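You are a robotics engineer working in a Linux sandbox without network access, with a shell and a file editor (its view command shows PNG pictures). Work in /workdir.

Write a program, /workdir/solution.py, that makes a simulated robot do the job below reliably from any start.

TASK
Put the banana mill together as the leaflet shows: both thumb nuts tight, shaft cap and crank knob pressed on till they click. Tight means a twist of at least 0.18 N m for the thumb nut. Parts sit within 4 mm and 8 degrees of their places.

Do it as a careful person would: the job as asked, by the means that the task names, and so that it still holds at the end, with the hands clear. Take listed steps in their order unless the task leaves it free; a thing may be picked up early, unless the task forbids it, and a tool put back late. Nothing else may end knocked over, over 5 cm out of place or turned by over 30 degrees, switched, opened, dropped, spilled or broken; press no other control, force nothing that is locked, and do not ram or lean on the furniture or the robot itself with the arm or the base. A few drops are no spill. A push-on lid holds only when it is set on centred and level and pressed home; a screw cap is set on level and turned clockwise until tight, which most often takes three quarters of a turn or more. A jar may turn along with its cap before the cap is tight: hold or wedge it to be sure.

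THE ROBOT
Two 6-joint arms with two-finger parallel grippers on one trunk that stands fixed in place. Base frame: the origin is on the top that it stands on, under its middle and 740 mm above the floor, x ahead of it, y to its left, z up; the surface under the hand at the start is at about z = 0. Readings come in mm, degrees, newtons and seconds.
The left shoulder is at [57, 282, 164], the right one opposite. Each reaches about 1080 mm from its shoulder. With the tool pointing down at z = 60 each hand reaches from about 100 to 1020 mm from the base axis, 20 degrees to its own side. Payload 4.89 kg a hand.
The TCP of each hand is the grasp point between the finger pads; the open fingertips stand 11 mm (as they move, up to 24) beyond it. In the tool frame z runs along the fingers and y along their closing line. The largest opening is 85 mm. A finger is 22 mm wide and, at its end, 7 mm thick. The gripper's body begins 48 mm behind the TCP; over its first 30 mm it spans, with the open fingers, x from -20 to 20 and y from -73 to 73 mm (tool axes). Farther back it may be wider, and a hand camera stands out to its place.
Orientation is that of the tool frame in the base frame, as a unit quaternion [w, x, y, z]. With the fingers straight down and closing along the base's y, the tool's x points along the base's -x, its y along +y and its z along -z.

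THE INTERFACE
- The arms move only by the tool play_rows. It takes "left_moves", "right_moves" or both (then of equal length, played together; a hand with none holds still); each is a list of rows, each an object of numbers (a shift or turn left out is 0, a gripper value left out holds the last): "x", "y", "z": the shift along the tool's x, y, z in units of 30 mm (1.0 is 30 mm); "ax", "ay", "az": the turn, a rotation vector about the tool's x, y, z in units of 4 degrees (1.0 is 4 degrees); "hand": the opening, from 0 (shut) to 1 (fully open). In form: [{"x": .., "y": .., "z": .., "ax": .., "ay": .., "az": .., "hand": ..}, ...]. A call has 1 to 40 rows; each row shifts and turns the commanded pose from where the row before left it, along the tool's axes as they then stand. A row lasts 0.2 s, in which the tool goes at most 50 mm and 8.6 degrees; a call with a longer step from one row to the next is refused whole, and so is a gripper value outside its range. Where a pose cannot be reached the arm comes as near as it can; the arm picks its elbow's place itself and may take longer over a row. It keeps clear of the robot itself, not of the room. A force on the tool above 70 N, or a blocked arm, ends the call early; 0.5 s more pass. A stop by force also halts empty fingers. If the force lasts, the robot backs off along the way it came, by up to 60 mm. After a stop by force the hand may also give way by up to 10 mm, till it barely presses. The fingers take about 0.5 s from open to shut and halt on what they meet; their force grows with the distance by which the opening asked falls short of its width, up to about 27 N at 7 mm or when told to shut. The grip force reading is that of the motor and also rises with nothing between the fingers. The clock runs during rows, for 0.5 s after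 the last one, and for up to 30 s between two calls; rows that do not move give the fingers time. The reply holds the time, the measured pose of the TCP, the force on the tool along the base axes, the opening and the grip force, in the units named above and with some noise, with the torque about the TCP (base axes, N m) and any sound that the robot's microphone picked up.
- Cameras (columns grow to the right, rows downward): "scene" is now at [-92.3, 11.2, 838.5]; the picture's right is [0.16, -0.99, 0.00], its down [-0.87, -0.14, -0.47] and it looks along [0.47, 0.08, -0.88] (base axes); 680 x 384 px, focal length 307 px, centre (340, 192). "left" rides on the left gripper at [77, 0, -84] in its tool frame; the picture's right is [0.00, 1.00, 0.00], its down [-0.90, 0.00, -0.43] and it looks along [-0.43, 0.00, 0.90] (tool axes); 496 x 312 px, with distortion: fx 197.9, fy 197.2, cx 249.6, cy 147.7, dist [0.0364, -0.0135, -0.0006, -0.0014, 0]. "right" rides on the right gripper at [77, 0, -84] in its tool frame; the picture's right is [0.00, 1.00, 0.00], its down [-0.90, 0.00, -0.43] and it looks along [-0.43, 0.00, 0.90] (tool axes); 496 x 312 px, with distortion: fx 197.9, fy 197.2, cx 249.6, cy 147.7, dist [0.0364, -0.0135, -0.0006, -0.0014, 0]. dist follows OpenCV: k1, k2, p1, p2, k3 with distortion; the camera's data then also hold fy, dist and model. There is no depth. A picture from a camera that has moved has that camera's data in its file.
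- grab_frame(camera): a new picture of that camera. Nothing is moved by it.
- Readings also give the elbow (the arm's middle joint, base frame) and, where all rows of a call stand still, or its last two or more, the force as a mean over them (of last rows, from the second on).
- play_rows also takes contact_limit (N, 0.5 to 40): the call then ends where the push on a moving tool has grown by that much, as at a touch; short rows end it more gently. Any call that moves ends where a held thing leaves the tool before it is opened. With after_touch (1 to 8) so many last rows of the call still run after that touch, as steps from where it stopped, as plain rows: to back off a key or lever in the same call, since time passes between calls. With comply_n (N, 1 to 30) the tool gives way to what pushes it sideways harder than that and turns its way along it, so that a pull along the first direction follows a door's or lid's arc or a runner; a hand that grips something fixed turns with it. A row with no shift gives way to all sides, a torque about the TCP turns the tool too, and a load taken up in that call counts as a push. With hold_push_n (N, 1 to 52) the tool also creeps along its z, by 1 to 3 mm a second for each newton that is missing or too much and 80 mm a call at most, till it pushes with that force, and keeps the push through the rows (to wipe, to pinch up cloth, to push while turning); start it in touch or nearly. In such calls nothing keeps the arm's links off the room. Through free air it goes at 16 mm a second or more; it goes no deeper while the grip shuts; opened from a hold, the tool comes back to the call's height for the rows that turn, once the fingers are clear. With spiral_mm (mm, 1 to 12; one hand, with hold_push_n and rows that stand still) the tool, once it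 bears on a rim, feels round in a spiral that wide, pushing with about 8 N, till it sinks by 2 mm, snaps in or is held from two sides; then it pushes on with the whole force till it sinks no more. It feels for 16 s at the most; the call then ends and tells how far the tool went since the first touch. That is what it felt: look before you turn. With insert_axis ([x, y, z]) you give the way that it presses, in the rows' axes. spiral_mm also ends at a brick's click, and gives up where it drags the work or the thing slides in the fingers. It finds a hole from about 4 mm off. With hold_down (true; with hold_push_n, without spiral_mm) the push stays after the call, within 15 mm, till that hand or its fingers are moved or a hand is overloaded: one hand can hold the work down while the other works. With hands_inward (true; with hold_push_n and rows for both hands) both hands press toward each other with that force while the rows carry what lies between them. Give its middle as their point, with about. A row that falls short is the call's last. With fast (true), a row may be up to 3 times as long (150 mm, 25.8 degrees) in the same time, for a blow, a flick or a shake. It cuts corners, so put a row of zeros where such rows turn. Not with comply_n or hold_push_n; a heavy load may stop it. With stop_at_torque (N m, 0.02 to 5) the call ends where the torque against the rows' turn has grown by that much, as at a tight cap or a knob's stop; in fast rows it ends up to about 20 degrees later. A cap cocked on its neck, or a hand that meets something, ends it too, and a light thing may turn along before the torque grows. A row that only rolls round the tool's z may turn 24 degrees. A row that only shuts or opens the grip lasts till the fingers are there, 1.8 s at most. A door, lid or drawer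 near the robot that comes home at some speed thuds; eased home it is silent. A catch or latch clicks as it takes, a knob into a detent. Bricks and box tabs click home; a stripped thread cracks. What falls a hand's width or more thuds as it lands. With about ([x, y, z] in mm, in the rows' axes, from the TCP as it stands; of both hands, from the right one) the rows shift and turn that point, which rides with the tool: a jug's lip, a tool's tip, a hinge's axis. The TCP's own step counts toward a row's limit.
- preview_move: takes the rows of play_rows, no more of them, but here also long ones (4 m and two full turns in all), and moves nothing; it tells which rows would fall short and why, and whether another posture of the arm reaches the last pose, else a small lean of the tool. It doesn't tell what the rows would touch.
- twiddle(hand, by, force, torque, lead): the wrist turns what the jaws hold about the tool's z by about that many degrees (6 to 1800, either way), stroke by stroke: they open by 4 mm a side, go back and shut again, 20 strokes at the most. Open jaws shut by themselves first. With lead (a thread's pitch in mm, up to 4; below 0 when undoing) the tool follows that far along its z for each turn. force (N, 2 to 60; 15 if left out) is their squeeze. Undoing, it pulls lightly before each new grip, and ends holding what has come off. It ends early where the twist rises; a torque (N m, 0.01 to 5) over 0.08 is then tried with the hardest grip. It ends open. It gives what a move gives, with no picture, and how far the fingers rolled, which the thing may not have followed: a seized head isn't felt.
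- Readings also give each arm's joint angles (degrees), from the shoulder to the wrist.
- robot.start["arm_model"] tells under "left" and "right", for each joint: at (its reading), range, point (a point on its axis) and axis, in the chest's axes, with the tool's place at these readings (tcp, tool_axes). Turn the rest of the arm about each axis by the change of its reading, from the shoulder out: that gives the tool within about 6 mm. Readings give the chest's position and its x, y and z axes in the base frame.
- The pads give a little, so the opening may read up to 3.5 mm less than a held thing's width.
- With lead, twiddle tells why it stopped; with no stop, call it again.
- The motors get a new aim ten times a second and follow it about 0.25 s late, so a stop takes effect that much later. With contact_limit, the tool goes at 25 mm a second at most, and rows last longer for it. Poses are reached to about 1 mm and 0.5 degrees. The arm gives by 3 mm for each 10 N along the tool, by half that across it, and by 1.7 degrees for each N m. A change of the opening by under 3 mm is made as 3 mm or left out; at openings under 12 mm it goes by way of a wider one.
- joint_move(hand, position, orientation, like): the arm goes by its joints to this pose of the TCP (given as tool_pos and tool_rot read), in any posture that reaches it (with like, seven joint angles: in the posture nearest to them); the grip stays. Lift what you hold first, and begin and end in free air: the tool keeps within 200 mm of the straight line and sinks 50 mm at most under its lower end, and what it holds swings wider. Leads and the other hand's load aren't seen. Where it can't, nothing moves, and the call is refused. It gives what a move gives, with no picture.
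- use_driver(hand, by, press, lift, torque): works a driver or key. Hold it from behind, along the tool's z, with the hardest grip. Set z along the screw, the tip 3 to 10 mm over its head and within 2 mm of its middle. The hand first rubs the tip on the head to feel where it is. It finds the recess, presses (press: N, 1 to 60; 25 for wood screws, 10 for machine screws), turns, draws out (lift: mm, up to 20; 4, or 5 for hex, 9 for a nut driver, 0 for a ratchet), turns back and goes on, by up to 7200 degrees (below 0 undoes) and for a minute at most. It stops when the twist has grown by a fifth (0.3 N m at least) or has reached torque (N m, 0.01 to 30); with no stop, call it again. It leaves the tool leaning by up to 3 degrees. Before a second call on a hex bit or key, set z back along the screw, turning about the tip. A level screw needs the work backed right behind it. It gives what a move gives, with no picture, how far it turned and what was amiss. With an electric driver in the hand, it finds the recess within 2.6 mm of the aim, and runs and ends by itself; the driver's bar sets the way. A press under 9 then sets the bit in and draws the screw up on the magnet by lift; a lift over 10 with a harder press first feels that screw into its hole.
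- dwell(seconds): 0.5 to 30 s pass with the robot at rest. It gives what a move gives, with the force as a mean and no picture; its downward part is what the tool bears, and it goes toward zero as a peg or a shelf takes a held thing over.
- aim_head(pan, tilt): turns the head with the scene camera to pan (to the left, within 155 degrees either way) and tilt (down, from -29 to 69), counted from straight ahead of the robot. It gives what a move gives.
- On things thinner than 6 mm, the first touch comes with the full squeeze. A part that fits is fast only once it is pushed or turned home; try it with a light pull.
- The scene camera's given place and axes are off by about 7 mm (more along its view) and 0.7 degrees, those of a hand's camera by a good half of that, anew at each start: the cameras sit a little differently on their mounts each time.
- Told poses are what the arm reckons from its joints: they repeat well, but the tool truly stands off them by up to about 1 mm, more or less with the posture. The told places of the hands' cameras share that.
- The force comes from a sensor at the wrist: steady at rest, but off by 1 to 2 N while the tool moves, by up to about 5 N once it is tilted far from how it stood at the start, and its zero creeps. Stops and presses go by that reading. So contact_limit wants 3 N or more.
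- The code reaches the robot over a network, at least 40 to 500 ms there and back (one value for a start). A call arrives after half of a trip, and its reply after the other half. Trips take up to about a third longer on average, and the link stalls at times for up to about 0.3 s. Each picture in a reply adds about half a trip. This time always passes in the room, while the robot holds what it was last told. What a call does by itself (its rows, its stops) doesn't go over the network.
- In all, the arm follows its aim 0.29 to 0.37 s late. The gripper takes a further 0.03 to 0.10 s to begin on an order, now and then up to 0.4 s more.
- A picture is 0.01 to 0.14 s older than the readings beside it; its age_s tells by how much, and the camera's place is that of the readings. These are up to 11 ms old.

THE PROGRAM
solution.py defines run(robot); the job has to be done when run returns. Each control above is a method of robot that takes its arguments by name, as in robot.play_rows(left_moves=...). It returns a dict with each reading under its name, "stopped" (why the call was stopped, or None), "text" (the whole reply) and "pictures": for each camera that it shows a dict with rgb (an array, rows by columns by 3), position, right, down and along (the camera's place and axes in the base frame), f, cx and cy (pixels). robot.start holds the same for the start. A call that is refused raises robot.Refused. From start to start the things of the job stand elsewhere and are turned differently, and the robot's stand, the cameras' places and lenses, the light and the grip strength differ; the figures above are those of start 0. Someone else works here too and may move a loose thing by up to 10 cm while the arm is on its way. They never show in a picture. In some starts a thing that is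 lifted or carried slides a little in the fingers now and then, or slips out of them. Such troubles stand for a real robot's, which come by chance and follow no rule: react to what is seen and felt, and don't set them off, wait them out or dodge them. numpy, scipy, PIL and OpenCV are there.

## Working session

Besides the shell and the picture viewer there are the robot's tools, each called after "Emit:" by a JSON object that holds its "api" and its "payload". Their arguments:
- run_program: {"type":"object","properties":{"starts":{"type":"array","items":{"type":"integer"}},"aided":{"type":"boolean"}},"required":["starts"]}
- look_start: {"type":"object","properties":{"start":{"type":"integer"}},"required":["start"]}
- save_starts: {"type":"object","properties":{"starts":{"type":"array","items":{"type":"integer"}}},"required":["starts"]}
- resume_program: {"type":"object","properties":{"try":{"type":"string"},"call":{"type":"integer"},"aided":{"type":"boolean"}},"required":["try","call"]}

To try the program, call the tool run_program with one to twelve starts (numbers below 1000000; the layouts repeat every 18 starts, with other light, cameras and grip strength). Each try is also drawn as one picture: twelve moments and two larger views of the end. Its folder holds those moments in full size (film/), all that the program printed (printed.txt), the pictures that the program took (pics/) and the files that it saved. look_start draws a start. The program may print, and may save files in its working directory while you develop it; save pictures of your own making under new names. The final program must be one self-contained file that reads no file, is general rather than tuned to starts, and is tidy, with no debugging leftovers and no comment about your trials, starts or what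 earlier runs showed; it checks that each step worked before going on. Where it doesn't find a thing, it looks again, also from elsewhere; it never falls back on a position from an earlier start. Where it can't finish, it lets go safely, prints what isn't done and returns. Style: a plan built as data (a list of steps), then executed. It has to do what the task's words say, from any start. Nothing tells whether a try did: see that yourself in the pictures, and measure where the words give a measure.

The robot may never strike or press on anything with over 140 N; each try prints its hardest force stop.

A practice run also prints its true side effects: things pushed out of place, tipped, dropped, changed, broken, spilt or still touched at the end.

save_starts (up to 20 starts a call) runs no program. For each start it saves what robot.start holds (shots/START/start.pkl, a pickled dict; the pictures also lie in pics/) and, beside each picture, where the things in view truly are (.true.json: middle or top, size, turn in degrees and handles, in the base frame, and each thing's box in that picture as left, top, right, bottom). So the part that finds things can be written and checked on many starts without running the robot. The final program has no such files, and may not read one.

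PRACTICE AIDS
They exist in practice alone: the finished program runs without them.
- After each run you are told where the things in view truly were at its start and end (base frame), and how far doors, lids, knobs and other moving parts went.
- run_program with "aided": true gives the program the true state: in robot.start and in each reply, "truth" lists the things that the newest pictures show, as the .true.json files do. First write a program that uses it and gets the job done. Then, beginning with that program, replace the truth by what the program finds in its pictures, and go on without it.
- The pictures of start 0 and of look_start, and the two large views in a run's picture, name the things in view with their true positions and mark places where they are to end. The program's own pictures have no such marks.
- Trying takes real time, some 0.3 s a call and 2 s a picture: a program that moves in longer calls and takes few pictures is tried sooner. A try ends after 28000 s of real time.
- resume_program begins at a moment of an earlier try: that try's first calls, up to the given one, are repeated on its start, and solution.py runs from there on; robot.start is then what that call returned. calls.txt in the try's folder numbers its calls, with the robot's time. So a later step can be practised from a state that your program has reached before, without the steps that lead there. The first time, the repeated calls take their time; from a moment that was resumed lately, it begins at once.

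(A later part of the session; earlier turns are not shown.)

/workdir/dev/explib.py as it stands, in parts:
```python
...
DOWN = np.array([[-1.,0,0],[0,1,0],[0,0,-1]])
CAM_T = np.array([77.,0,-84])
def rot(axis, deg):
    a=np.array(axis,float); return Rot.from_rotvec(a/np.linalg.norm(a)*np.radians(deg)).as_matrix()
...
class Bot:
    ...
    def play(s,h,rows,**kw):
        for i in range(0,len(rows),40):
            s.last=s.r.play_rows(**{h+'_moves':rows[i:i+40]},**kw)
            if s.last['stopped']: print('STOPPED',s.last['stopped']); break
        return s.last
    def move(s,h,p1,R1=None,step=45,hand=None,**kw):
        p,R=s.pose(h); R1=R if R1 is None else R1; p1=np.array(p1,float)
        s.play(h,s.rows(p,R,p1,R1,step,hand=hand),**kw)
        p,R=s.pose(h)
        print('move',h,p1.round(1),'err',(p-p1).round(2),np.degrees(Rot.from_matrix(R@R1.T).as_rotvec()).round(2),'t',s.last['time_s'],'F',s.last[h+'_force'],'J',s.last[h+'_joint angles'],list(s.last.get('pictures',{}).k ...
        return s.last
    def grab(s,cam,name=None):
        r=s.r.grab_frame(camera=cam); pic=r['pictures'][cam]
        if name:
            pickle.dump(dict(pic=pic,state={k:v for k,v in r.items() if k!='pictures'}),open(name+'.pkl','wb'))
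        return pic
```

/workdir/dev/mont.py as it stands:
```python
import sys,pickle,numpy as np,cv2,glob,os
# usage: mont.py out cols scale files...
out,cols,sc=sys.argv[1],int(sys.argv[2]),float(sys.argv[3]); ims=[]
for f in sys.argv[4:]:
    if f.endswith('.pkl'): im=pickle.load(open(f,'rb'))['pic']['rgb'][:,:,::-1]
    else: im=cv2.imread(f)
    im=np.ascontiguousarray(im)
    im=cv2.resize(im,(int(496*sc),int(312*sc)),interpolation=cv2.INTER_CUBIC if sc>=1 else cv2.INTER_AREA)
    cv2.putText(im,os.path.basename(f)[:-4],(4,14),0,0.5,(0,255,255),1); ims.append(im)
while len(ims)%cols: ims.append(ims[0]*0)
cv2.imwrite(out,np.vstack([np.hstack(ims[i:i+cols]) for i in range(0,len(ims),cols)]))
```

```bash
cd /workdir; grep -v "^\[{" runs/004_start0/printed.txt | cut -c1-200 | tail -42; cd runs/004_start0; python3 ../../dev/mont.py ../../pics/m.png 3 1.3 surv_*.pkl hop*.pkl sieve0.pkl base0.pkl base1.pkl;  python3 ../../dev/mont.py ../../pics/m1.png 3 1.3 base2.pkl bridge0.pkl nut*.pkl pad*.pkl knob*.pkl crank*.pkl cup*.pkl
```

```text
move right [ 450. -350.  330.] err [-0.2 -0.1  0. ] [ 0.23 -0.23  0.  ] t 2.1 F [1.1, 0.2, -0.7] J [-9.8, -16.5, 0.0, 106.5, 90.1, 89.7, -9.8] []
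move left [450. 330. 300.] err [ 0.4 -0.3  0.3] [-0.23 -0.11  0.  ] t 3.2 F [0.4, -0.6, 0.5] J [-6.6, -15.5, 0.0, 110.1, 94.7, 89.8, -6.6] []
move left [350. 400. 330.] err [-0.4  0.1  0. ] [ 0.11  0.   -0.11] t 4.5 F [0.4, 0.3, -0.3] J [-23.5, -33.0, 0.0, 115.5, 82.5, 90.0, -23.6] []
move left [350. 250. 330.] err [-0.1  0.3  0.1] [ 0.46  0.23 -0.11] t 6.0 F [0.3, 1.2, -0.1] J [7.2, -25.2, 0.0, 111.7, 86.1, 90.4, 7.1] []
move left [350. 100. 330.] err [ 0.8 -0.4  0.7] [0.   0.11 0.  ] t 7.6 F [0.5, 1.3, 0.3] J [29.7, -10.9, 0.0, 102.1, 91.1, 90.0, 29.7] []
move left [489.  382.  131.2] err [-0.02  0.2  -1.15] [-0.46 -0.11  0.46] t 10.2 F [-0.2, 0.5, 0.0] J [-13.3, -2.4, 0.0, 126.0, 123.5, 89.5, -12.9] []
move left [425.9 382.  149.5] err [ 0.33 -0.5  -0.62] [ 0.29 -0.02 -0.15] t 12.9 F [-2.7, 0.4, 0.8] J [-25.7, -28.7, 0.0, 157.0, 160.6, 75.7, -21.8] []
move left [466.  342.1 131.2] err [0.39 0.15 0.55] [-0.1   0.06  0.16] t 16.4 F [-0.2, 0.5, 0.0] J [-8.1, -5.0, 0.0, 128.0, 122.9, 89.9, -68.0] []
move left [466.4 342.4 240. ] err [-0.7  0.   0.1] [0. 0. 0.] t 18.6 F [0.3, -0.1, -1.4] J [-8.2, -12.1, 0.0, 116.6, 104.5, 89.9, -68.0] []
move left [343.5 480.  240. ] err [ 0.01  0.6  -0.6 ] [-0.23 -0.23 -0.34] t 20.9 F [0.1, 0.2, 0.2] J [-39.9, -33.4, 0.0, 128.9, 95.5, 89.7, -40.1] []
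move left [343.5 480.   81.7] err [-0.39  0.1   0.34] [0.   0.46 0.  ] t 22.4 F [-0.1, 0.1, 0.5] J [-39.3, -21.4, 0.0, 148.2, 126.4, 90.3, -39.2] []
move left [343.1 480.1 240. ] err [-0.5  0.1  0.6] [ 0.   -0.11 -0.  ] t 24.9 F [-0.3, 0.5, -0.7] J [-39.4, -33.3, 0.0, 128.6, 95.2, 90.3, -39.4] []
move left [411.9 120.  240. ] err [0.59 0.7  0.2 ] [0. 0. 0.] t 27.5 F [0.0, 0.9, -0.2] J [23.5, -4.7, 0.0, 110.3, 105.5, 90.0, 23.5] []
move left [411.9 120.  232.3] err [ 0.39  0.6  -0.32] [0. 0. 0.] t 28.4 F [0.3, 0.3, 0.4] J [23.5, -4.4, 0.0, 111.3, 106.8, 89.9, 23.5] []
move left [401.1  93.9 232.3] err [-0.1  -0.3  -0.22] [ 0.11 -0.04 -0.03] t 31.3 F [0.4, 1.1, 0.3] J [27.3, -3.0, 0.0, 109.9, 106.9, 90.2, -17.7] []
move left [375.  140.7 254.2] err [-0.5  -0.12  0.31] [-0.28 -0.43 -0.09] t 34.4 F [1.2, -0.7, 0.7] J [10.7, -18.8, 0.0, 122.4, 107.9, 70.1, -78.7] []
move left [260.   83.1 162.3] err [ 0.1   0.41 -0.22] [0.32 0.   0.16] t 36.8 F [0.6, 0.4, -0.1] J [39.4, -10.9, 0.0, 127.8, 116.6, 90.2, -50.5] []
move left [400. 350. 300.] err [ 0.8 -0.4 -0.1] [-0.34  0.    0.  ] t 40.9 F [0.1, 0.3, 0.3] J [-11.2, -23.7, 0.0, 115.3, 91.5, 89.7, -11.2] []
move right [ 350. -250.  330.] err [ 0.  -0.5 -0.1] [-0.11 -0.23  0.  ] t 42.4 F [0.3, -0.1, -0.8] J [6.9, -25.6, 0.0, 112.0, 86.6, 90.1, 6.9] []
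move right [ 350. -100.  330.] err [0.3 0.4 0. ] [-0.11  0.11  0.  ] t 44.0 F [0.0, 0.5, -0.2] J [29.8, -10.9, 0.0, 102.2, 91.2, 90.1, 29.8] []
move right [350.  50. 330.] err [-0.5  0.4  0.1] [-0.11  0.11  0.  ] t 45.5 F [0.7, -0.3, -0.3] J [44.3, 6.0, 0.0, 86.0, 91.9, 90.0, 44.4] []
move right [ 429.2 -235.    62.9] err [-0.52  0.3  -1.11] [0.34 0.23 0.  ] t 48.1 F [0.6, 0.3, -0.1] J [7.5, 2.8, 0.0, 133.7, 136.4, 89.7, 7.6] []
move right [ 373.  -237.   104.6] err [11.55  0.35 -8.36] [-3.05  7.38 -8.82] t 51.3 F [1.2, 1.4, 0.0] J [-9.0, -17.7, 0.0, 159.2, 164.2, 66.1, -39.6] []
move right [ 384.8 -236.4  240. ] err [ 0.1 -0.2  0.1] [0. 0. 0.] t 53.8 F [1.0, 0.6, 0.1] J [-8.9, -38.9, 0.0, 142.0, 125.8, 66.2, -39.4] []
move right [525.8  47.8 240. ] err [-0.23  0.67 -1.6 ] [-0.18  0.42  0.03] t 56.2 F [0.0, -0.1, -0.2] J [33.4, 22.6, 0.0, 78.4, 100.6, 89.8, -11.6] []
move right [525.8  47.8 126.3] err [0.47 0.37 0.38] [0.   0.   0.03] t 57.5 F [0.5, -0.3, 0.2] J [33.4, 27.3, 0.0, 88.9, 116.2, 90.0, -11.6] []
move right [492.   -4.  138.7] err [ 0.3  -0.78 -0.08] [ 0.33 -0.47  0.07] t 60.7 F [2.1, 1.7, 0.0] J [13.7, 15.6, 0.0, 121.8, 151.4, 46.4, -70.8] []
move right [369.2 -10.   65.9] err [-0.82 -2.5   2.09] [ 0.69  0.   -0.23] t 65.0 F [-0.3, -8.1, 4.2] J [37.4, 14.1, 0.0, 118.8, 133.4, 89.5, 37.6] []
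move right [315.    1.3 106.8] err [ 0.2   2.23 -1.81] [-1.08  0.29  0.5 ] t 69.1 F [1.4, 0.9, 0.0] J [30.4, 3.5, 0.0, 136.0, 154.7, 65.1, -56.6] []
move right [315.3   3.6 240. ] err [ 0.4 -0.8  0.3] [ 0.02  0.02 -0.08] t 71.4 F [0.9, 0.2, -0.4] J [30.3, -10.8, 0.0, 124.2, 128.6, 65.1, -56.6] []
move right [195.  128.5 240. ] err [-0.6  -0.09  0.2 ] [ 0.24 -0.08  0.16] t 73.0 F [0.7, -0.7, -0.7] J [62.5, 9.3, 0.0, 95.8, 105.4, 89.9, -27.6] []
move right [195.  128.5  65.7] err [-0.1   0.01  0.04] [-0.16  0.    0.16] t 74.5 F [-0.2, 0.3, 0.1] J [62.5, 20.7, 0.0, 109.6, 130.3, 90.0, -27.6] []
move right [195.   81.8  99.4] err [-0.7  -0.77 -0.22] [ 0.08  0.01 -0.33] t 77.0 F [1.3, 0.9, 0.3] J [51.1, 7.9, 0.0, 136.1, 168.4, 71.8, -34.6] []
move right [194.5  81.1 240. ] err [0.1 0.2 0.4] [0. 0. 0.] t 79.4 F [0.9, 1.0, 0.2] J [51.2, -8.3, 0.0, 124.8, 140.8, 71.9, -34.6] []
move right [175.  351.8 240. ] err [   8.9  -124.34    0.2 ] [13.48 -0.16  0.08] t 80.9 F [0.2, 0.1, -0.4] J [65.3, 16.0, 0.0, 91.5, 119.8, 84.5, -24.2] []
move right [175.  351.8  93.3] err [   8.9  -124.34  146.78] [13.72 -0.08  0.08] t 81.8 F [0.2, 0.2, 0.1] J [65.3, 16.0, 0.0, 91.7, 120.2, 84.3, -24.2] []
move right [175.  286.9 121.5] err [  8.9  -59.37 118.48] [-21.28  -0.1    0.05] t 83.7 F [0.3, 0.0, -0.1] J [65.3, 16.0, 0.0, 91.7, 120.2, 84.4, -24.2] []
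```

View /workdir/pics/m.png

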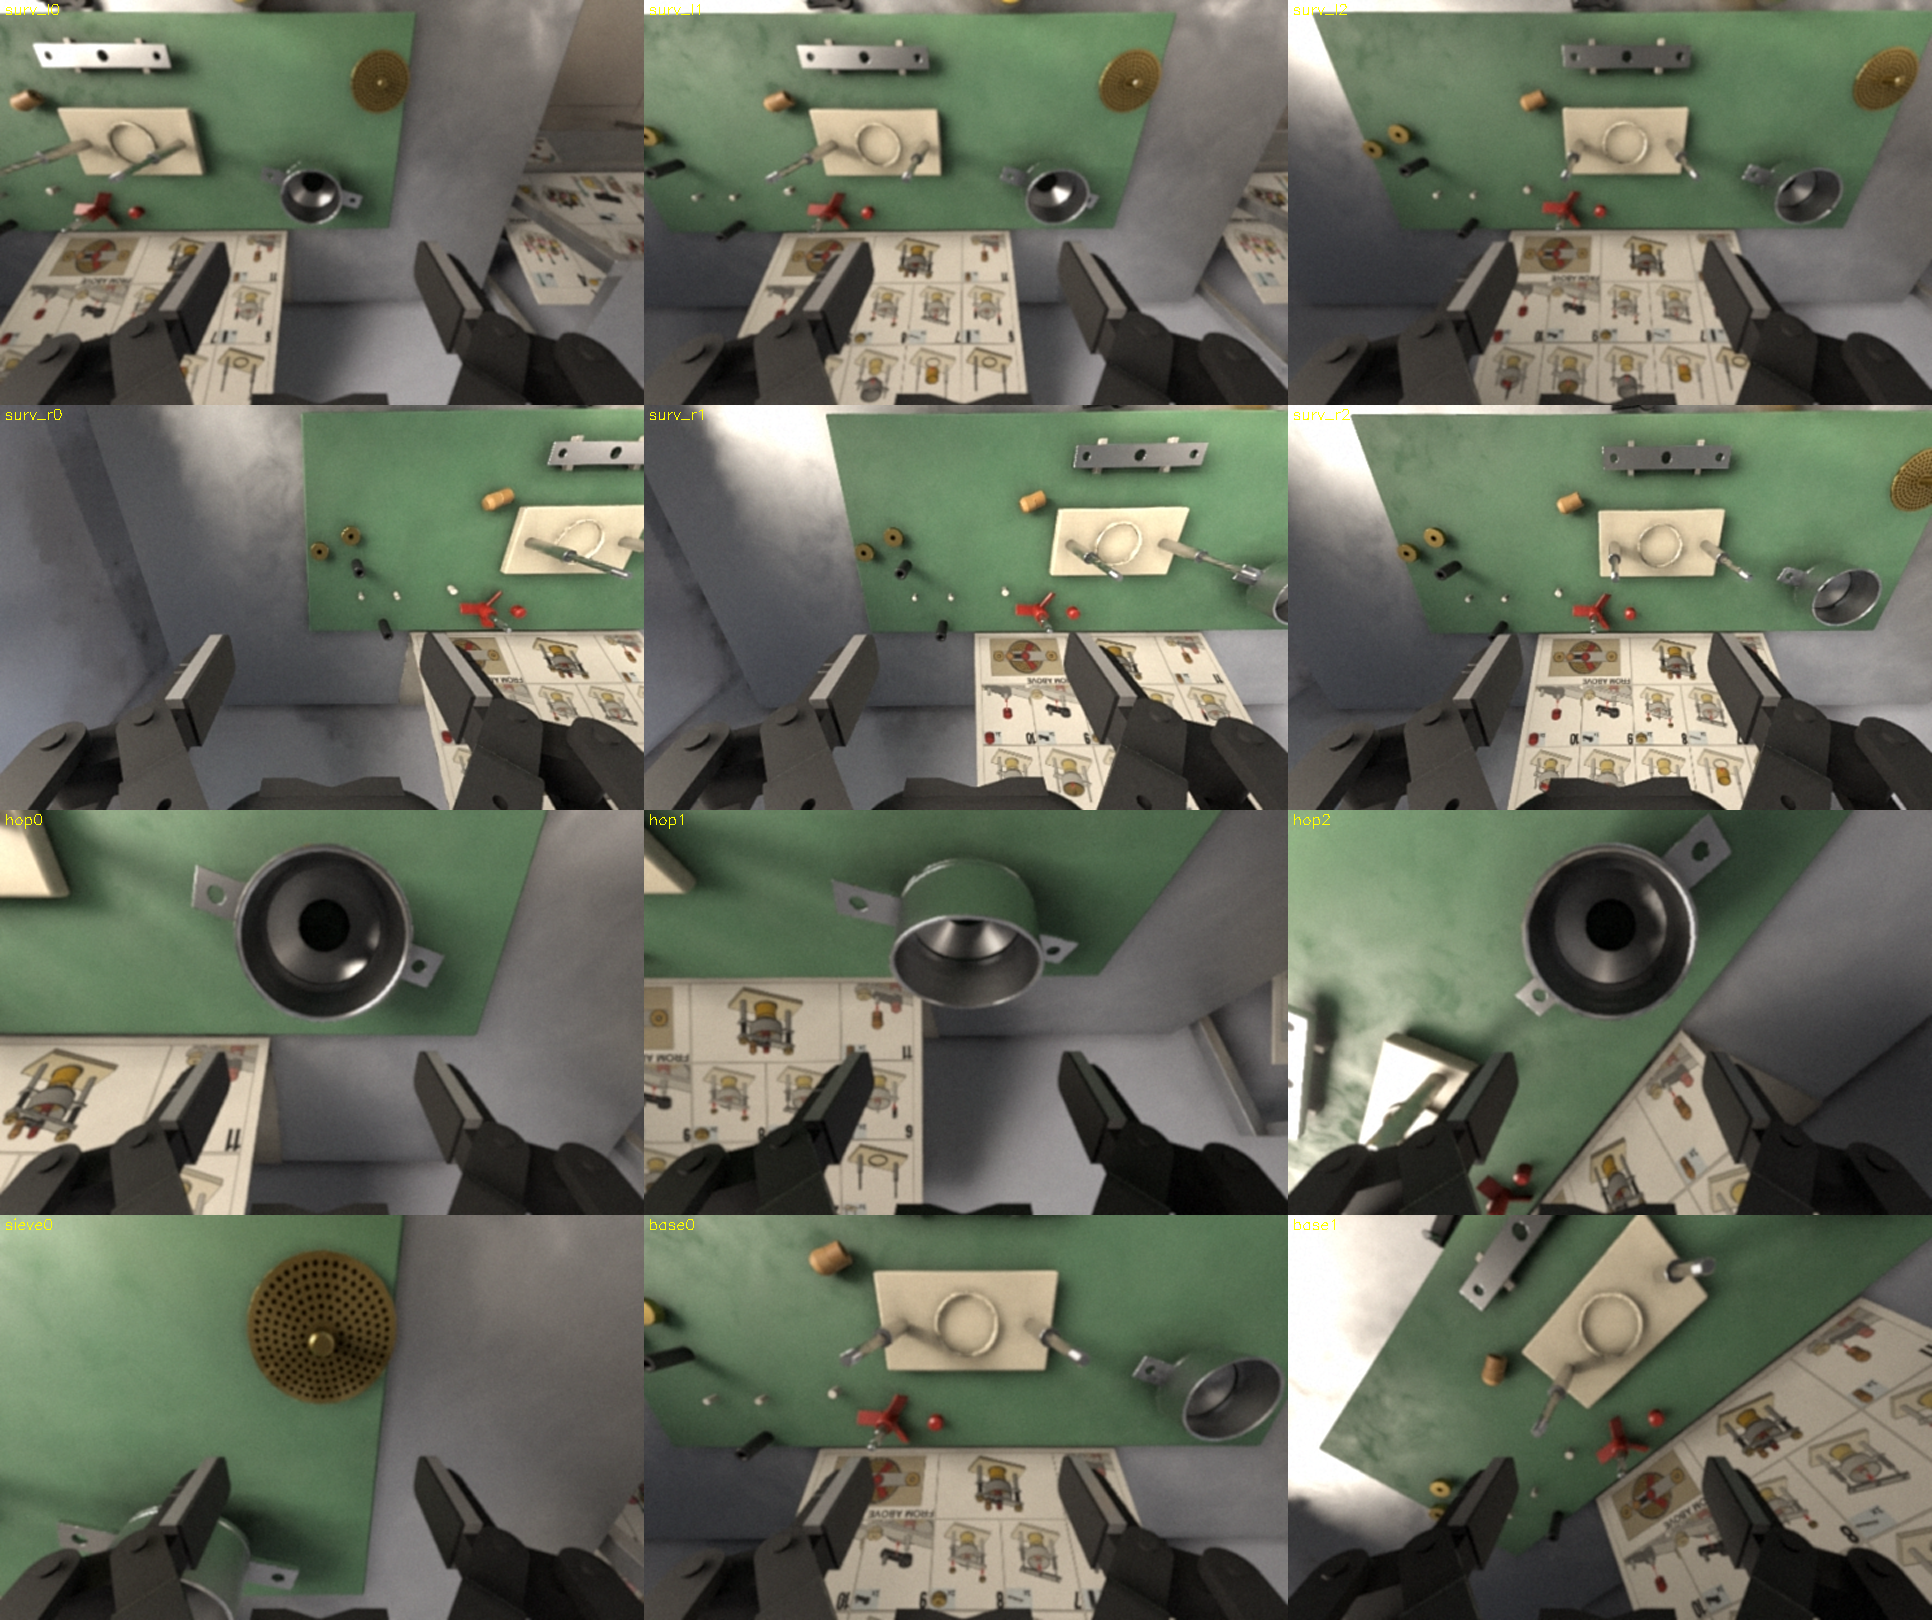

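View /workdir/pics/m1.png

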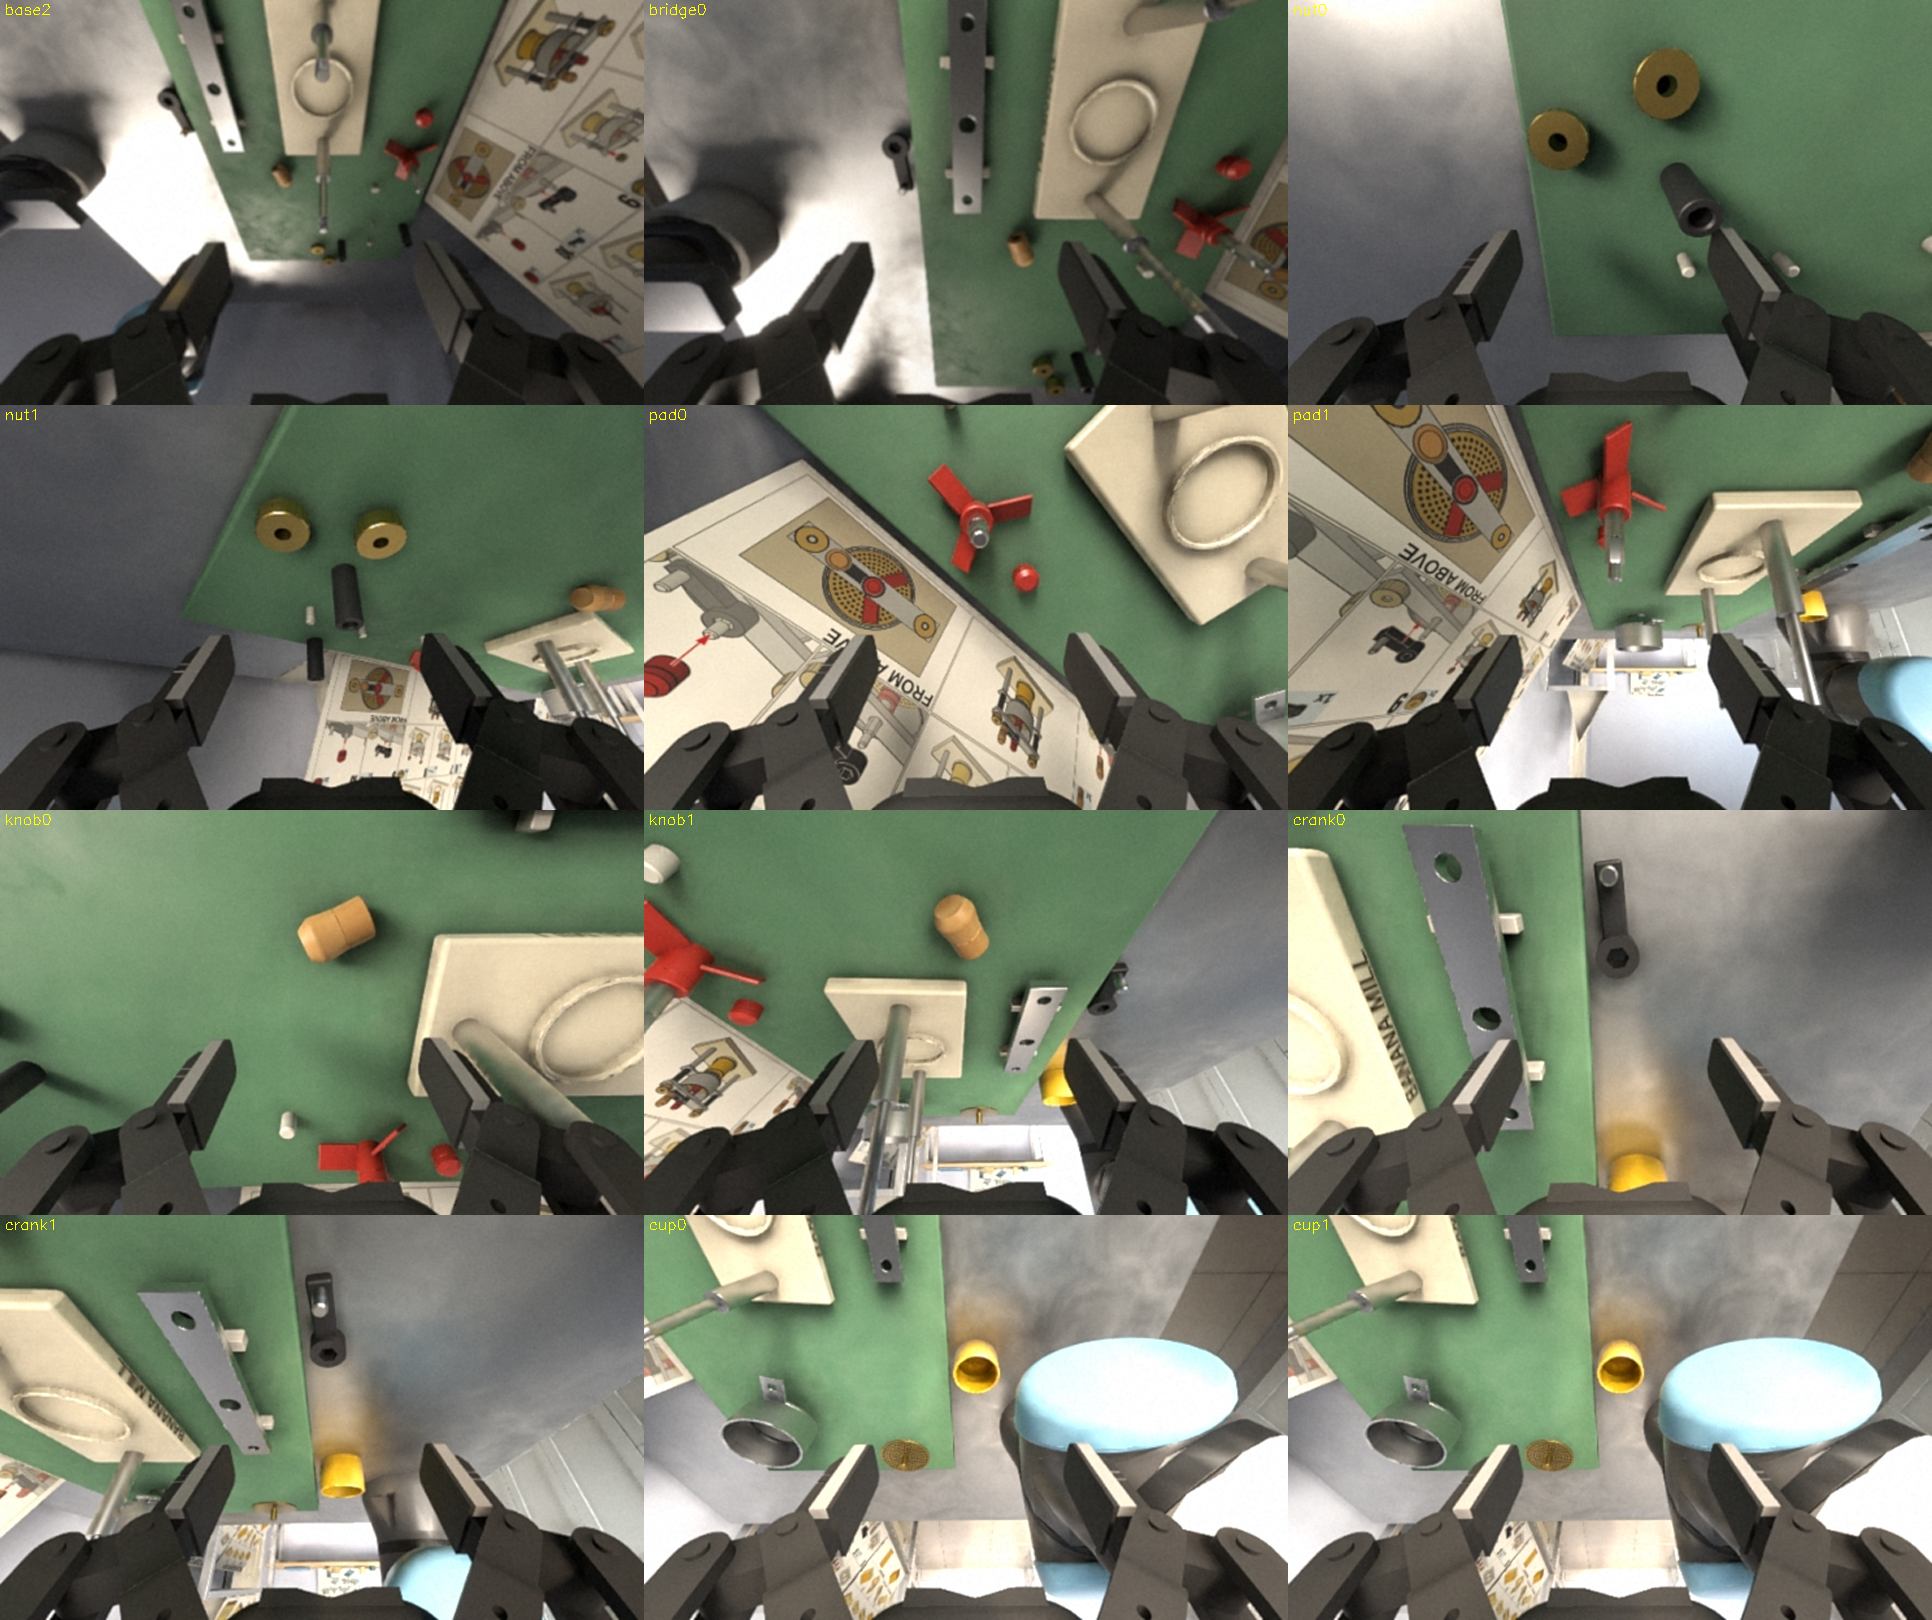

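```bash
cd /workdir/dev && cat > e3.py <<'EOF'
def run(robot):
    b=Bot(robot)
    def show(t): print(t,b.last['time_s'],b.last['left_tool_pos'],b.last['left_tool_rot'],b.last['left_force'],b.last['left_width'])
    b.move('right',[450,-350,330],DOWN)
    h='left'
    b.move(h,[450,330,300],DOWN); show('a')
    b.last=robot.dwell(seconds=0.5); show('dwell')
    b.last=robot.dwell(seconds=0.5); show('dwell')
    print(b.last['text'])
    for i in range(3):
        b.play(h,[{}]); show('still')
    for i in range(4):
        b.play(h,[{'x':0.01}]); show('x+0.3')
    for i in range(2):
        b.play(h,[{'y':1.0},{},{}]); show('y+30')
    for i in range(2):
        b.play(h,[{'y':-1.0}]); show('y-30')
    b.play(h,[{},{}]); show('still')
    for i in range(3):
        b.play(h,[{'az':0.1},{}]); show('az .4')
    r=robot.preview_move(left_moves=[{'x':9,'z':9}]); print(r)
    r=robot.preview_move(left_moves=[{'x':1,'z':1}]); print(r)
    # look at the left hand from the right camera
    Rr=rot([0,0,1],90)@rot([0,1,0],-64.5)@DOWN
    b.move('right',np.array([400,-120,400])-Rr@CAM_T,Rr)
    k=0
    for yaw,op in ((0,1),(90,1),(90,0.5),(90,0.25),(90,0),(-90,0),(-90,1)):
        b.move(h,[400,130,340],rot([0,0,1],yaw)@DOWN,hand=op); b.play(h,[{},{},{}]); show('op')
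        b.grab('right','hand%d'%k); b.grab('left','fing%d'%k); k+=1
    b.grab('scene','scene')
    b.move('right',[400,-300,350],DOWN)
    # calibration views of the base
    k=0
    for h in ('left','right'):
        for yaw,tilt,dist in ((0,0,250),(90,0,260),(-90,0,260),(0,30,260),(45,-20,270),(-60,25,260),(140 if h=='left' else -140,0,260)):
            R=rot([0,0,1],yaw)@rot([0,1,0],-tilt)@DOWN
            a=np.radians(25.5-12); d=R@np.array([-np.sin(a),0,np.cos(a)])
            p=np.array([375,120,70.])-d*dist-R@CAM_T
            if abs(yaw)>100:
                b.move(h,[375,120,300],rot([0,0,1],yaw/2)@DOWN); p[2]+=30
            b.move(h,p,R); b.play(h,[{},{}]); b.grab(h,'cal_%s%d'%(h[0],k)); k+=1
        b.move(h,[400,120,330],rot([0,0,1],yaw/2)@DOWN); b.move(h,[400,450 if h=='left' else -300,350],DOWN)
EOF
cat explib.py e3.py > ../solution.py
```

```text
(no output)
```

Emit:
{"api": "run_program", "payload": {"starts": [0], "aided": true}}

```text
start 0: the program ran to its end; ended at 131 s after 100 calls; force stops 0; side effects: none; picture: runs/005_start0/film.png
truly, at the start (base frame, mm): yellow catch cup middle [175.0, 304.0, 20.0], turned 131.0 degrees; mill hopper middle [443.0, 382.0, 48.0], turned -109.0 degrees; sieve plate middle [292.0, 480.0, 28.0], turned 73.0 degrees; masher paddle middle [492.0, 14.0, 53.0], turned -93.0 degrees; spacer sleeve middle [522.0, -147.0, 38.0], turned 131.0 degrees; spacer sleeve middle [410.0, -200.0, 38.0], turned -175.0 degrees; bridge bar middle [260.0, 120.0, 30.0], turned -90.0 degrees; mill crank middle [195.0, 77.0, 12.0], turned -84.0 degrees; thumb nut middle [386.0, -259.0, 24.0], turned -164.0 degrees; thumb nut middle [363.0, -212.0, 24.0], turned -112.0 degrees; shaft cap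 middle [497.0, 80.0, 24.0], turned -16.0 degrees; crank knob middle [315.0, -10.0, 27.0], turned 113.0 degrees; mill leaflet middle [647.0, 120.0, 133.0], turned -90.0 degrees; mill base middle [375.0, 120.0, 93.0], turned -90.0 degrees; green prep board middle [375.0, 120.0, 15.0], turned -90.0 degrees
truly, at the end (base frame, mm): yellow catch cup middle [175.0, 304.0, 20.0], turned 131.0 degrees; mill hopper middle [443.0, 382.0, 48.0], turned -109.0 degrees; sieve plate middle [292.0, 480.0, 28.0], turned 73.0 degrees; masher paddle middle [492.0, 14.0, 53.0], turned -93.0 degrees; spacer sleeve middle [522.0, -147.0, 38.0], turned 131.0 degrees; spacer sleeve middle [410.0, -200.0, 38.0], turned -175.0 degrees; bridge bar middle [260.0, 120.0, 30.0], turned -90.0 degrees; mill crank middle [195.0, 77.0, 12.0], turned -84.0 degrees; thumb nut middle [386.0, -259.0, 24.0], turned -164.0 degrees; thumb nut middle [363.0, -212.0, 24.0], turned -112.0 degrees; shaft cap middle [497.0, 80.0, 24.0], turned -16.0 degrees; crank knob middle [315.0, -10.0, 27.0], turned 113.0 degrees
04.7 120.  224.4] err [-0.31 -0.4   0.35] [ 0.31 -0.13 -0.27] t 71.3 F [-1.7, 0.1, 0.7] J [43.4, -20.8, 0.0, 135.8, 137.7, 110.3, 39.1] []
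move left [427.5 172.5 233. ] err [0.04 1.04 0.11] [-0.17 -0.23  0.32] t 75.0 F [1.7, 0.7, 0.7] J [6.9, -4.1, 0.0, 109.8, 93.3, 74.2, 50.4] []
move left [346.7 169.  229.9] err [ 0.48  0.11 -0.19] [ 0.17  0.2  -0.14] t 79.7 F [0.7, -0.4, 0.8] J [6.7, -31.1, 0.0, 136.7, 120.8, 70.3, -50.7] []
move left [375. 120. 300.] err [-0.3  0.   0.1] [ 0.16 -0.03  0.05] t 85.0 F [0.4, 1.1, -0.7] J [25.8, -10.3, 0.0, 106.1, 95.8, 90.2, 95.9] []
move left [362.5 130.5 268.8] err [-0.41 -0.28 -0.42] [-0.11  0.04  0.12] t 87.5 F [0.4, 0.7, -0.7] J [25.1, -12.2, 0.0, 112.3, 100.2, 89.9, 165.1] []
move left [400. 120. 330.] err [0.1 0.1 0. ] [-0.19 -0.13  0.05] t 91.2 F [-0.5, 0.3, -0.5] J [24.1, -8.0, 0.0, 99.9, 92.1, 89.8, 94.2] []
move left [400. 450. 350.] err [-0.6 -0.1  0.4] [-0.23 -0.11  0.23] t 93.6 F [0.0, 0.1, 0.0] J [-28.3, -24.6, 0.0, 108.4, 83.8, 89.8, -28.2] []
move right [393.6 120.  229.1] err [-1.04 -0.1  -0.09] [-0.23  0.    0.  ] t 96.3 F [0.9, 0.0, -0.8] J [46.2, 19.2, 0.0, 84.7, 103.8, 90.1, 46.2] []
move right [375.  136.3 238.8] err [ 0.3  -0.2   0.78] [0.   0.16 0.16] t 100.6 F [0.4, -0.1, -0.4] J [48.3, 19.5, 0.0, 82.7, 102.2, 89.9, -41.9] []
move right [375.  103.7 238.8] err [-1.   10.    0.98] [ -0.17  -0.5  -47.44] t 106.1 F [0.4, 0.3, 0.2] J [47.2, 16.8, 0.0, 86.3, 103.2, 90.5, -175.4] []
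move right [304.7 120.  224.4] err [67.39 -5.5  15.35] [  35.79   12.88 -132.98] t 108.2 F [0.1, 0.1, -0.5] J [47.6, 17.0, 0.0, 86.0, 102.8, 90.9, -175.4] []
move right [427.5 172.5 233. ] err [ 0.54 -0.46  0.01] [ 0.17  0.02 -0.02] t 114.6 F [-0.1, -0.1, -0.9] J [46.8, 41.2, 0.0, 47.2, 68.5, 89.3, 1.7] []
move right [346.7 169.  229.9] err [0.08 1.01 0.61] [ 0.09 -0.43 -0.18] t 119.3 F [-0.8, -0.3, -1.3] J [60.2, 31.2, 0.0, 67.0, 85.1, 111.6, 122.9] []
move right [375. 120. 300.] err [ 0.   0.  -0.6] [ 0.09 -0.07 -0.21] t 122.0 F [0.3, 0.0, -1.3] J [47.4, 16.3, 0.0, 78.1, 94.5, 89.9, 117.5] []
move right [362.5 109.5 268.8] err [2.59 0.28 5.08] [ 0.    0.   11.95] t 124.2 F [-0.2, 0.2, -0.6] J [47.4, 14.8, 0.0, 83.8, 98.7, 89.9, 175.4] []
move right [400. 120. 330.] err [0.3 0.2 0.2] [-0.03  0.16  0.11] t 127.7 F [0.0, 0.4, -1.2] J [45.7, 18.2, 0.0, 71.1, 89.2, 90.0, 115.6] []
move right [ 400. -300.  350.] err [-1.9 -0.3 -0.3] [ 0.    0.11 -0.11] t 130.5 F [0.1, 0.1, -0.2] J [-2.4, -21.7, 0.0, 106.8, 85.0, 90.0, -2.4] []
```

```bash
cd /workdir; cut -c1-900 runs/005_start0/printed.txt | grep -v "^move" | head -70; cd runs/005_start0; python3 ../../dev/mont.py ../../pics/m.png 3 1.3 hand*.pkl fing[1-4].pkl scene.pkl
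```

```text
a 3.2 [449.8, 330.1, 300.2] [0.001, 0.0, 1.0, -0.002] [0.5, -0.7, 0.0] 85.2
dwell 4.2 [449.9, 329.9, 300.1] [0.0, 0.0, 1.0, 0.0] [0.4, -0.8, 0.3] 85.2
dwell 5.3 [449.9, 329.9, 300.1] [0.0, 0.0, 1.0, 0.0] [0.4, -0.8, 0.3] 85.2
time_s: 5.3
left_tool_pos: [449.9, 329.9, 300.1]
left_tool_rot: [0.0, 0.0, 1.0, 0.0]
left_force: [0.4, -0.8, 0.3]
left_mean force: [0.51, -0.72, 0.07]
left_moment: [0.14, 0.04, 0.01]
left_width: 85.2
left_gripper_force: 0.0
left_joint angles: [-6.6, -15.5, 0.0, 110.1, 94.6, 90.0, -6.6]
left_elbow: [-52.0, 400.0, 574.4]
right_tool_pos: [450.2, -349.9, 329.5]
right_tool_rot: [0.0, 0.0, 1.0, 0.0]
right_force: [1.0, 0.4, -0.4]
right_mean force: [1.02, 0.5, -0.5]
right_moment: [-0.06, 0.15, 0.01]
right_width: 85.2
right_gripper_force: 0.2
right_joint angles: [-9.6, -16.3, 0.0, 106.4, 90.1, 90.0, -9.6]
right_elbow: [-56.9, -392.9, 572.0]
chest position: [-0.1, -0.2, 164.1]
chest axes: [[1.0, 0.0, 0.0], [0.0, 1.0, 0.0], [0.0, 0.0, 1.0]]
head pan, tilt: [9.4, 61.7]
still 6.2 [449.9, 329.9, 300.1] [0.0, 0.0, 1.0, 0.0] [0.4, -0.5, 0.0] 85.2
still 7.0 [449.9, 329.9, 300.1] [0.0, 0.0, 1.0, 0.0] [0.5, -0.7, 0.1] 85.2
still 7.9 [449.9, 329.9, 300.1] [0.0, 0.0, 1.0, 0.0] [0.4, -0.6, 0.3] 85.2
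x+0.3 8.8 [449.9, 329.9, 300.1] [0.0, 0.0, 1.0, 0.0] [0.5, -0.8, 0.1] 85.2
x+0.3 9.7 [449.9, 329.9, 300.1] [0.0, 0.0, 1.0, 0.0] [0.5, -0.6, 0.1] 85.2
x+0.3 10.6 [449.0, 329.6, 300.0] [0.0, 0.0, 1.0, 0.0] [0.1, -0.1, -0.5] 85.2
x+0.3 11.5 [449.0, 329.6, 300.0] [0.0, 0.0, 1.0, 0.0] [0.3, 0.4, -0.5] 85.2
y+30 12.8 [448.5, 360.0, 299.8] [0.0, 0.0, 1.0, 0.0] [0.0, 0.0, 0.0] 85.2
y+30 14.1 [449.0, 390.0, 299.7] [0.0, 0.0, 1.0, 0.0] [0.0, 0.1, 0.3] 85.2
y-30 15.0 [448.9, 360.1, 299.4] [0.0, 0.0, 1.0, 0.001] [0.0, 0.8, -0.2] 85.2
y-30 15.8 [448.2, 330.1, 299.6] [0.0, 0.0, 1.0, 0.001] [0.0, 0.3, -0.2] 85.2
still 16.9 [448.2, 330.4, 299.6] [0.0, 0.0, 1.0, 0.0] [-0.2, 0.4, -0.2] 85.2
az .4 18.0 [448.5, 330.5, 300.5] [0.0, 0.004, 1.0, 0.0] [0.5, 0.7, -0.3] 85.2
az .4 19.1 [448.5, 330.5, 300.5] [0.0, 0.004, 1.0, 0.0] [0.6, 0.5, -0.2] 85.2
az .4 20.2 [448.5, 330.5, 300.4] [0.0, 0.009, 1.0, 0.0] [-0.1, 0.8, -0.1] 85.2
{'stopped': None, 'text': "left hand would fall short: row 1 (row 1: the arm would meet the robot's body; short by 112.0 mm and 0.0 degrees; no clear posture reaches the last pose from here; it does with the tool turned by [22.0, 21.0, 0.0] degrees about the base axes)", 'left hand would fall short': "row 1 (row 1: the arm would meet the robot's body; short by 112.0 mm and 0.0 degrees; no clear posture reaches the last pose from here; it does with the tool turned by [22.0, 21.0, 0.0] degrees about the base axes)", 'truth': [{'name': 'yellow catch cup', 'centre': [175.0, 304.0, 20.0], 'size': [56.0, 56.0, 40.0], 'yaw': 131.0, 'tilt': 0, 'foot_top_z': [0.0, 40.0]}, {'name': 'mill hopper', 'centre': [443.0, 382.0, 48.0], 'size': [162.0, 91.0, 64.0], 'yaw': -109.0, 'tilt': 0, 'foot_top_z': [16.0, 80.0]}, {'name': 'sieve plate', 'centre': [292.0, 480.0, 28.0], 'size': [83.0, 83.0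, 24.0], 'yaw
{'stopped': None, 'text': 'every row is in reach', 'every row is in reach': '', 'truth': [{'name': 'yellow catch cup', 'centre': [175.0, 304.0, 20.0], 'size': [56.0, 56.0, 40.0], 'yaw': 131.0, 'tilt': 0, 'foot_top_z': [0.0, 40.0]}, {'name': 'mill hopper', 'centre': [443.0, 382.0, 48.0], 'size': [162.0, 91.0, 64.0], 'yaw': -109.0, 'tilt': 0, 'foot_top_z': [16.0, 80.0]}, {'name': 'sieve plate', 'centre': [292.0, 480.0, 28.0], 'size': [83.0, 83.0, 24.0], 'yaw': 73.0, 'tilt': 0, 'foot_top_z': [16.0, 40.0]}, {'name': 'masher paddle', 'centre': [492.0, 14.0, 53.0], 'size': [65.0, 75.0, 74.0], 'yaw': -93.0, 'tilt': 0, 'foot_top_z': [16.0, 90.0]}, {'name': 'spacer sleeve', 'centre': [522.0, -147.0, 38.0], 'size': [18.0, 18.0, 43.0], 'yaw': 131.0, 'tilt': 0, 'foot_top_z': [16.0, 59.0]}, {'name': 'spacer sleeve', 'centre': [410.0, -200.0, 38.0], 'size': [18.0, 18.0, 43.0], 'yaw': -175.0, 'tilt': 0
op 26.8 [399.7, 129.7, 339.2] [0.0, 0.0, 1.0, -0.001] [0.1, 1.1, 0.0] 85.2
op 31.4 [399.7, 129.9, 340.8] [-0.001, -0.705, 0.709, 0.0] [0.3, 0.5, -0.2] 85.2
op 34.3 [399.5, 129.6, 339.8] [-0.002, 0.708, -0.706, -0.003] [0.3, 0.8, -0.8] 42.0
op 37.3 [400.5, 130.0, 339.7] [0.001, 0.708, -0.706, 0.001] [0.0, 0.3, -0.4] 21.2
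op 39.7 [399.8, 129.9, 340.9] [-0.001, -0.705, 0.709, -0.001] [0.4, 0.8, 0.4] 0.0
op 46.5 [399.7, 130.0, 340.5] [0.0, 0.705, 0.709, 0.002] [0.0, 0.6, -0.2] 0.0
op 49.4 [400.5, 129.9, 340.1] [-0.001, 0.708, 0.706, 0.002] [-0.5, 0.6, -0.3] 84.8
```

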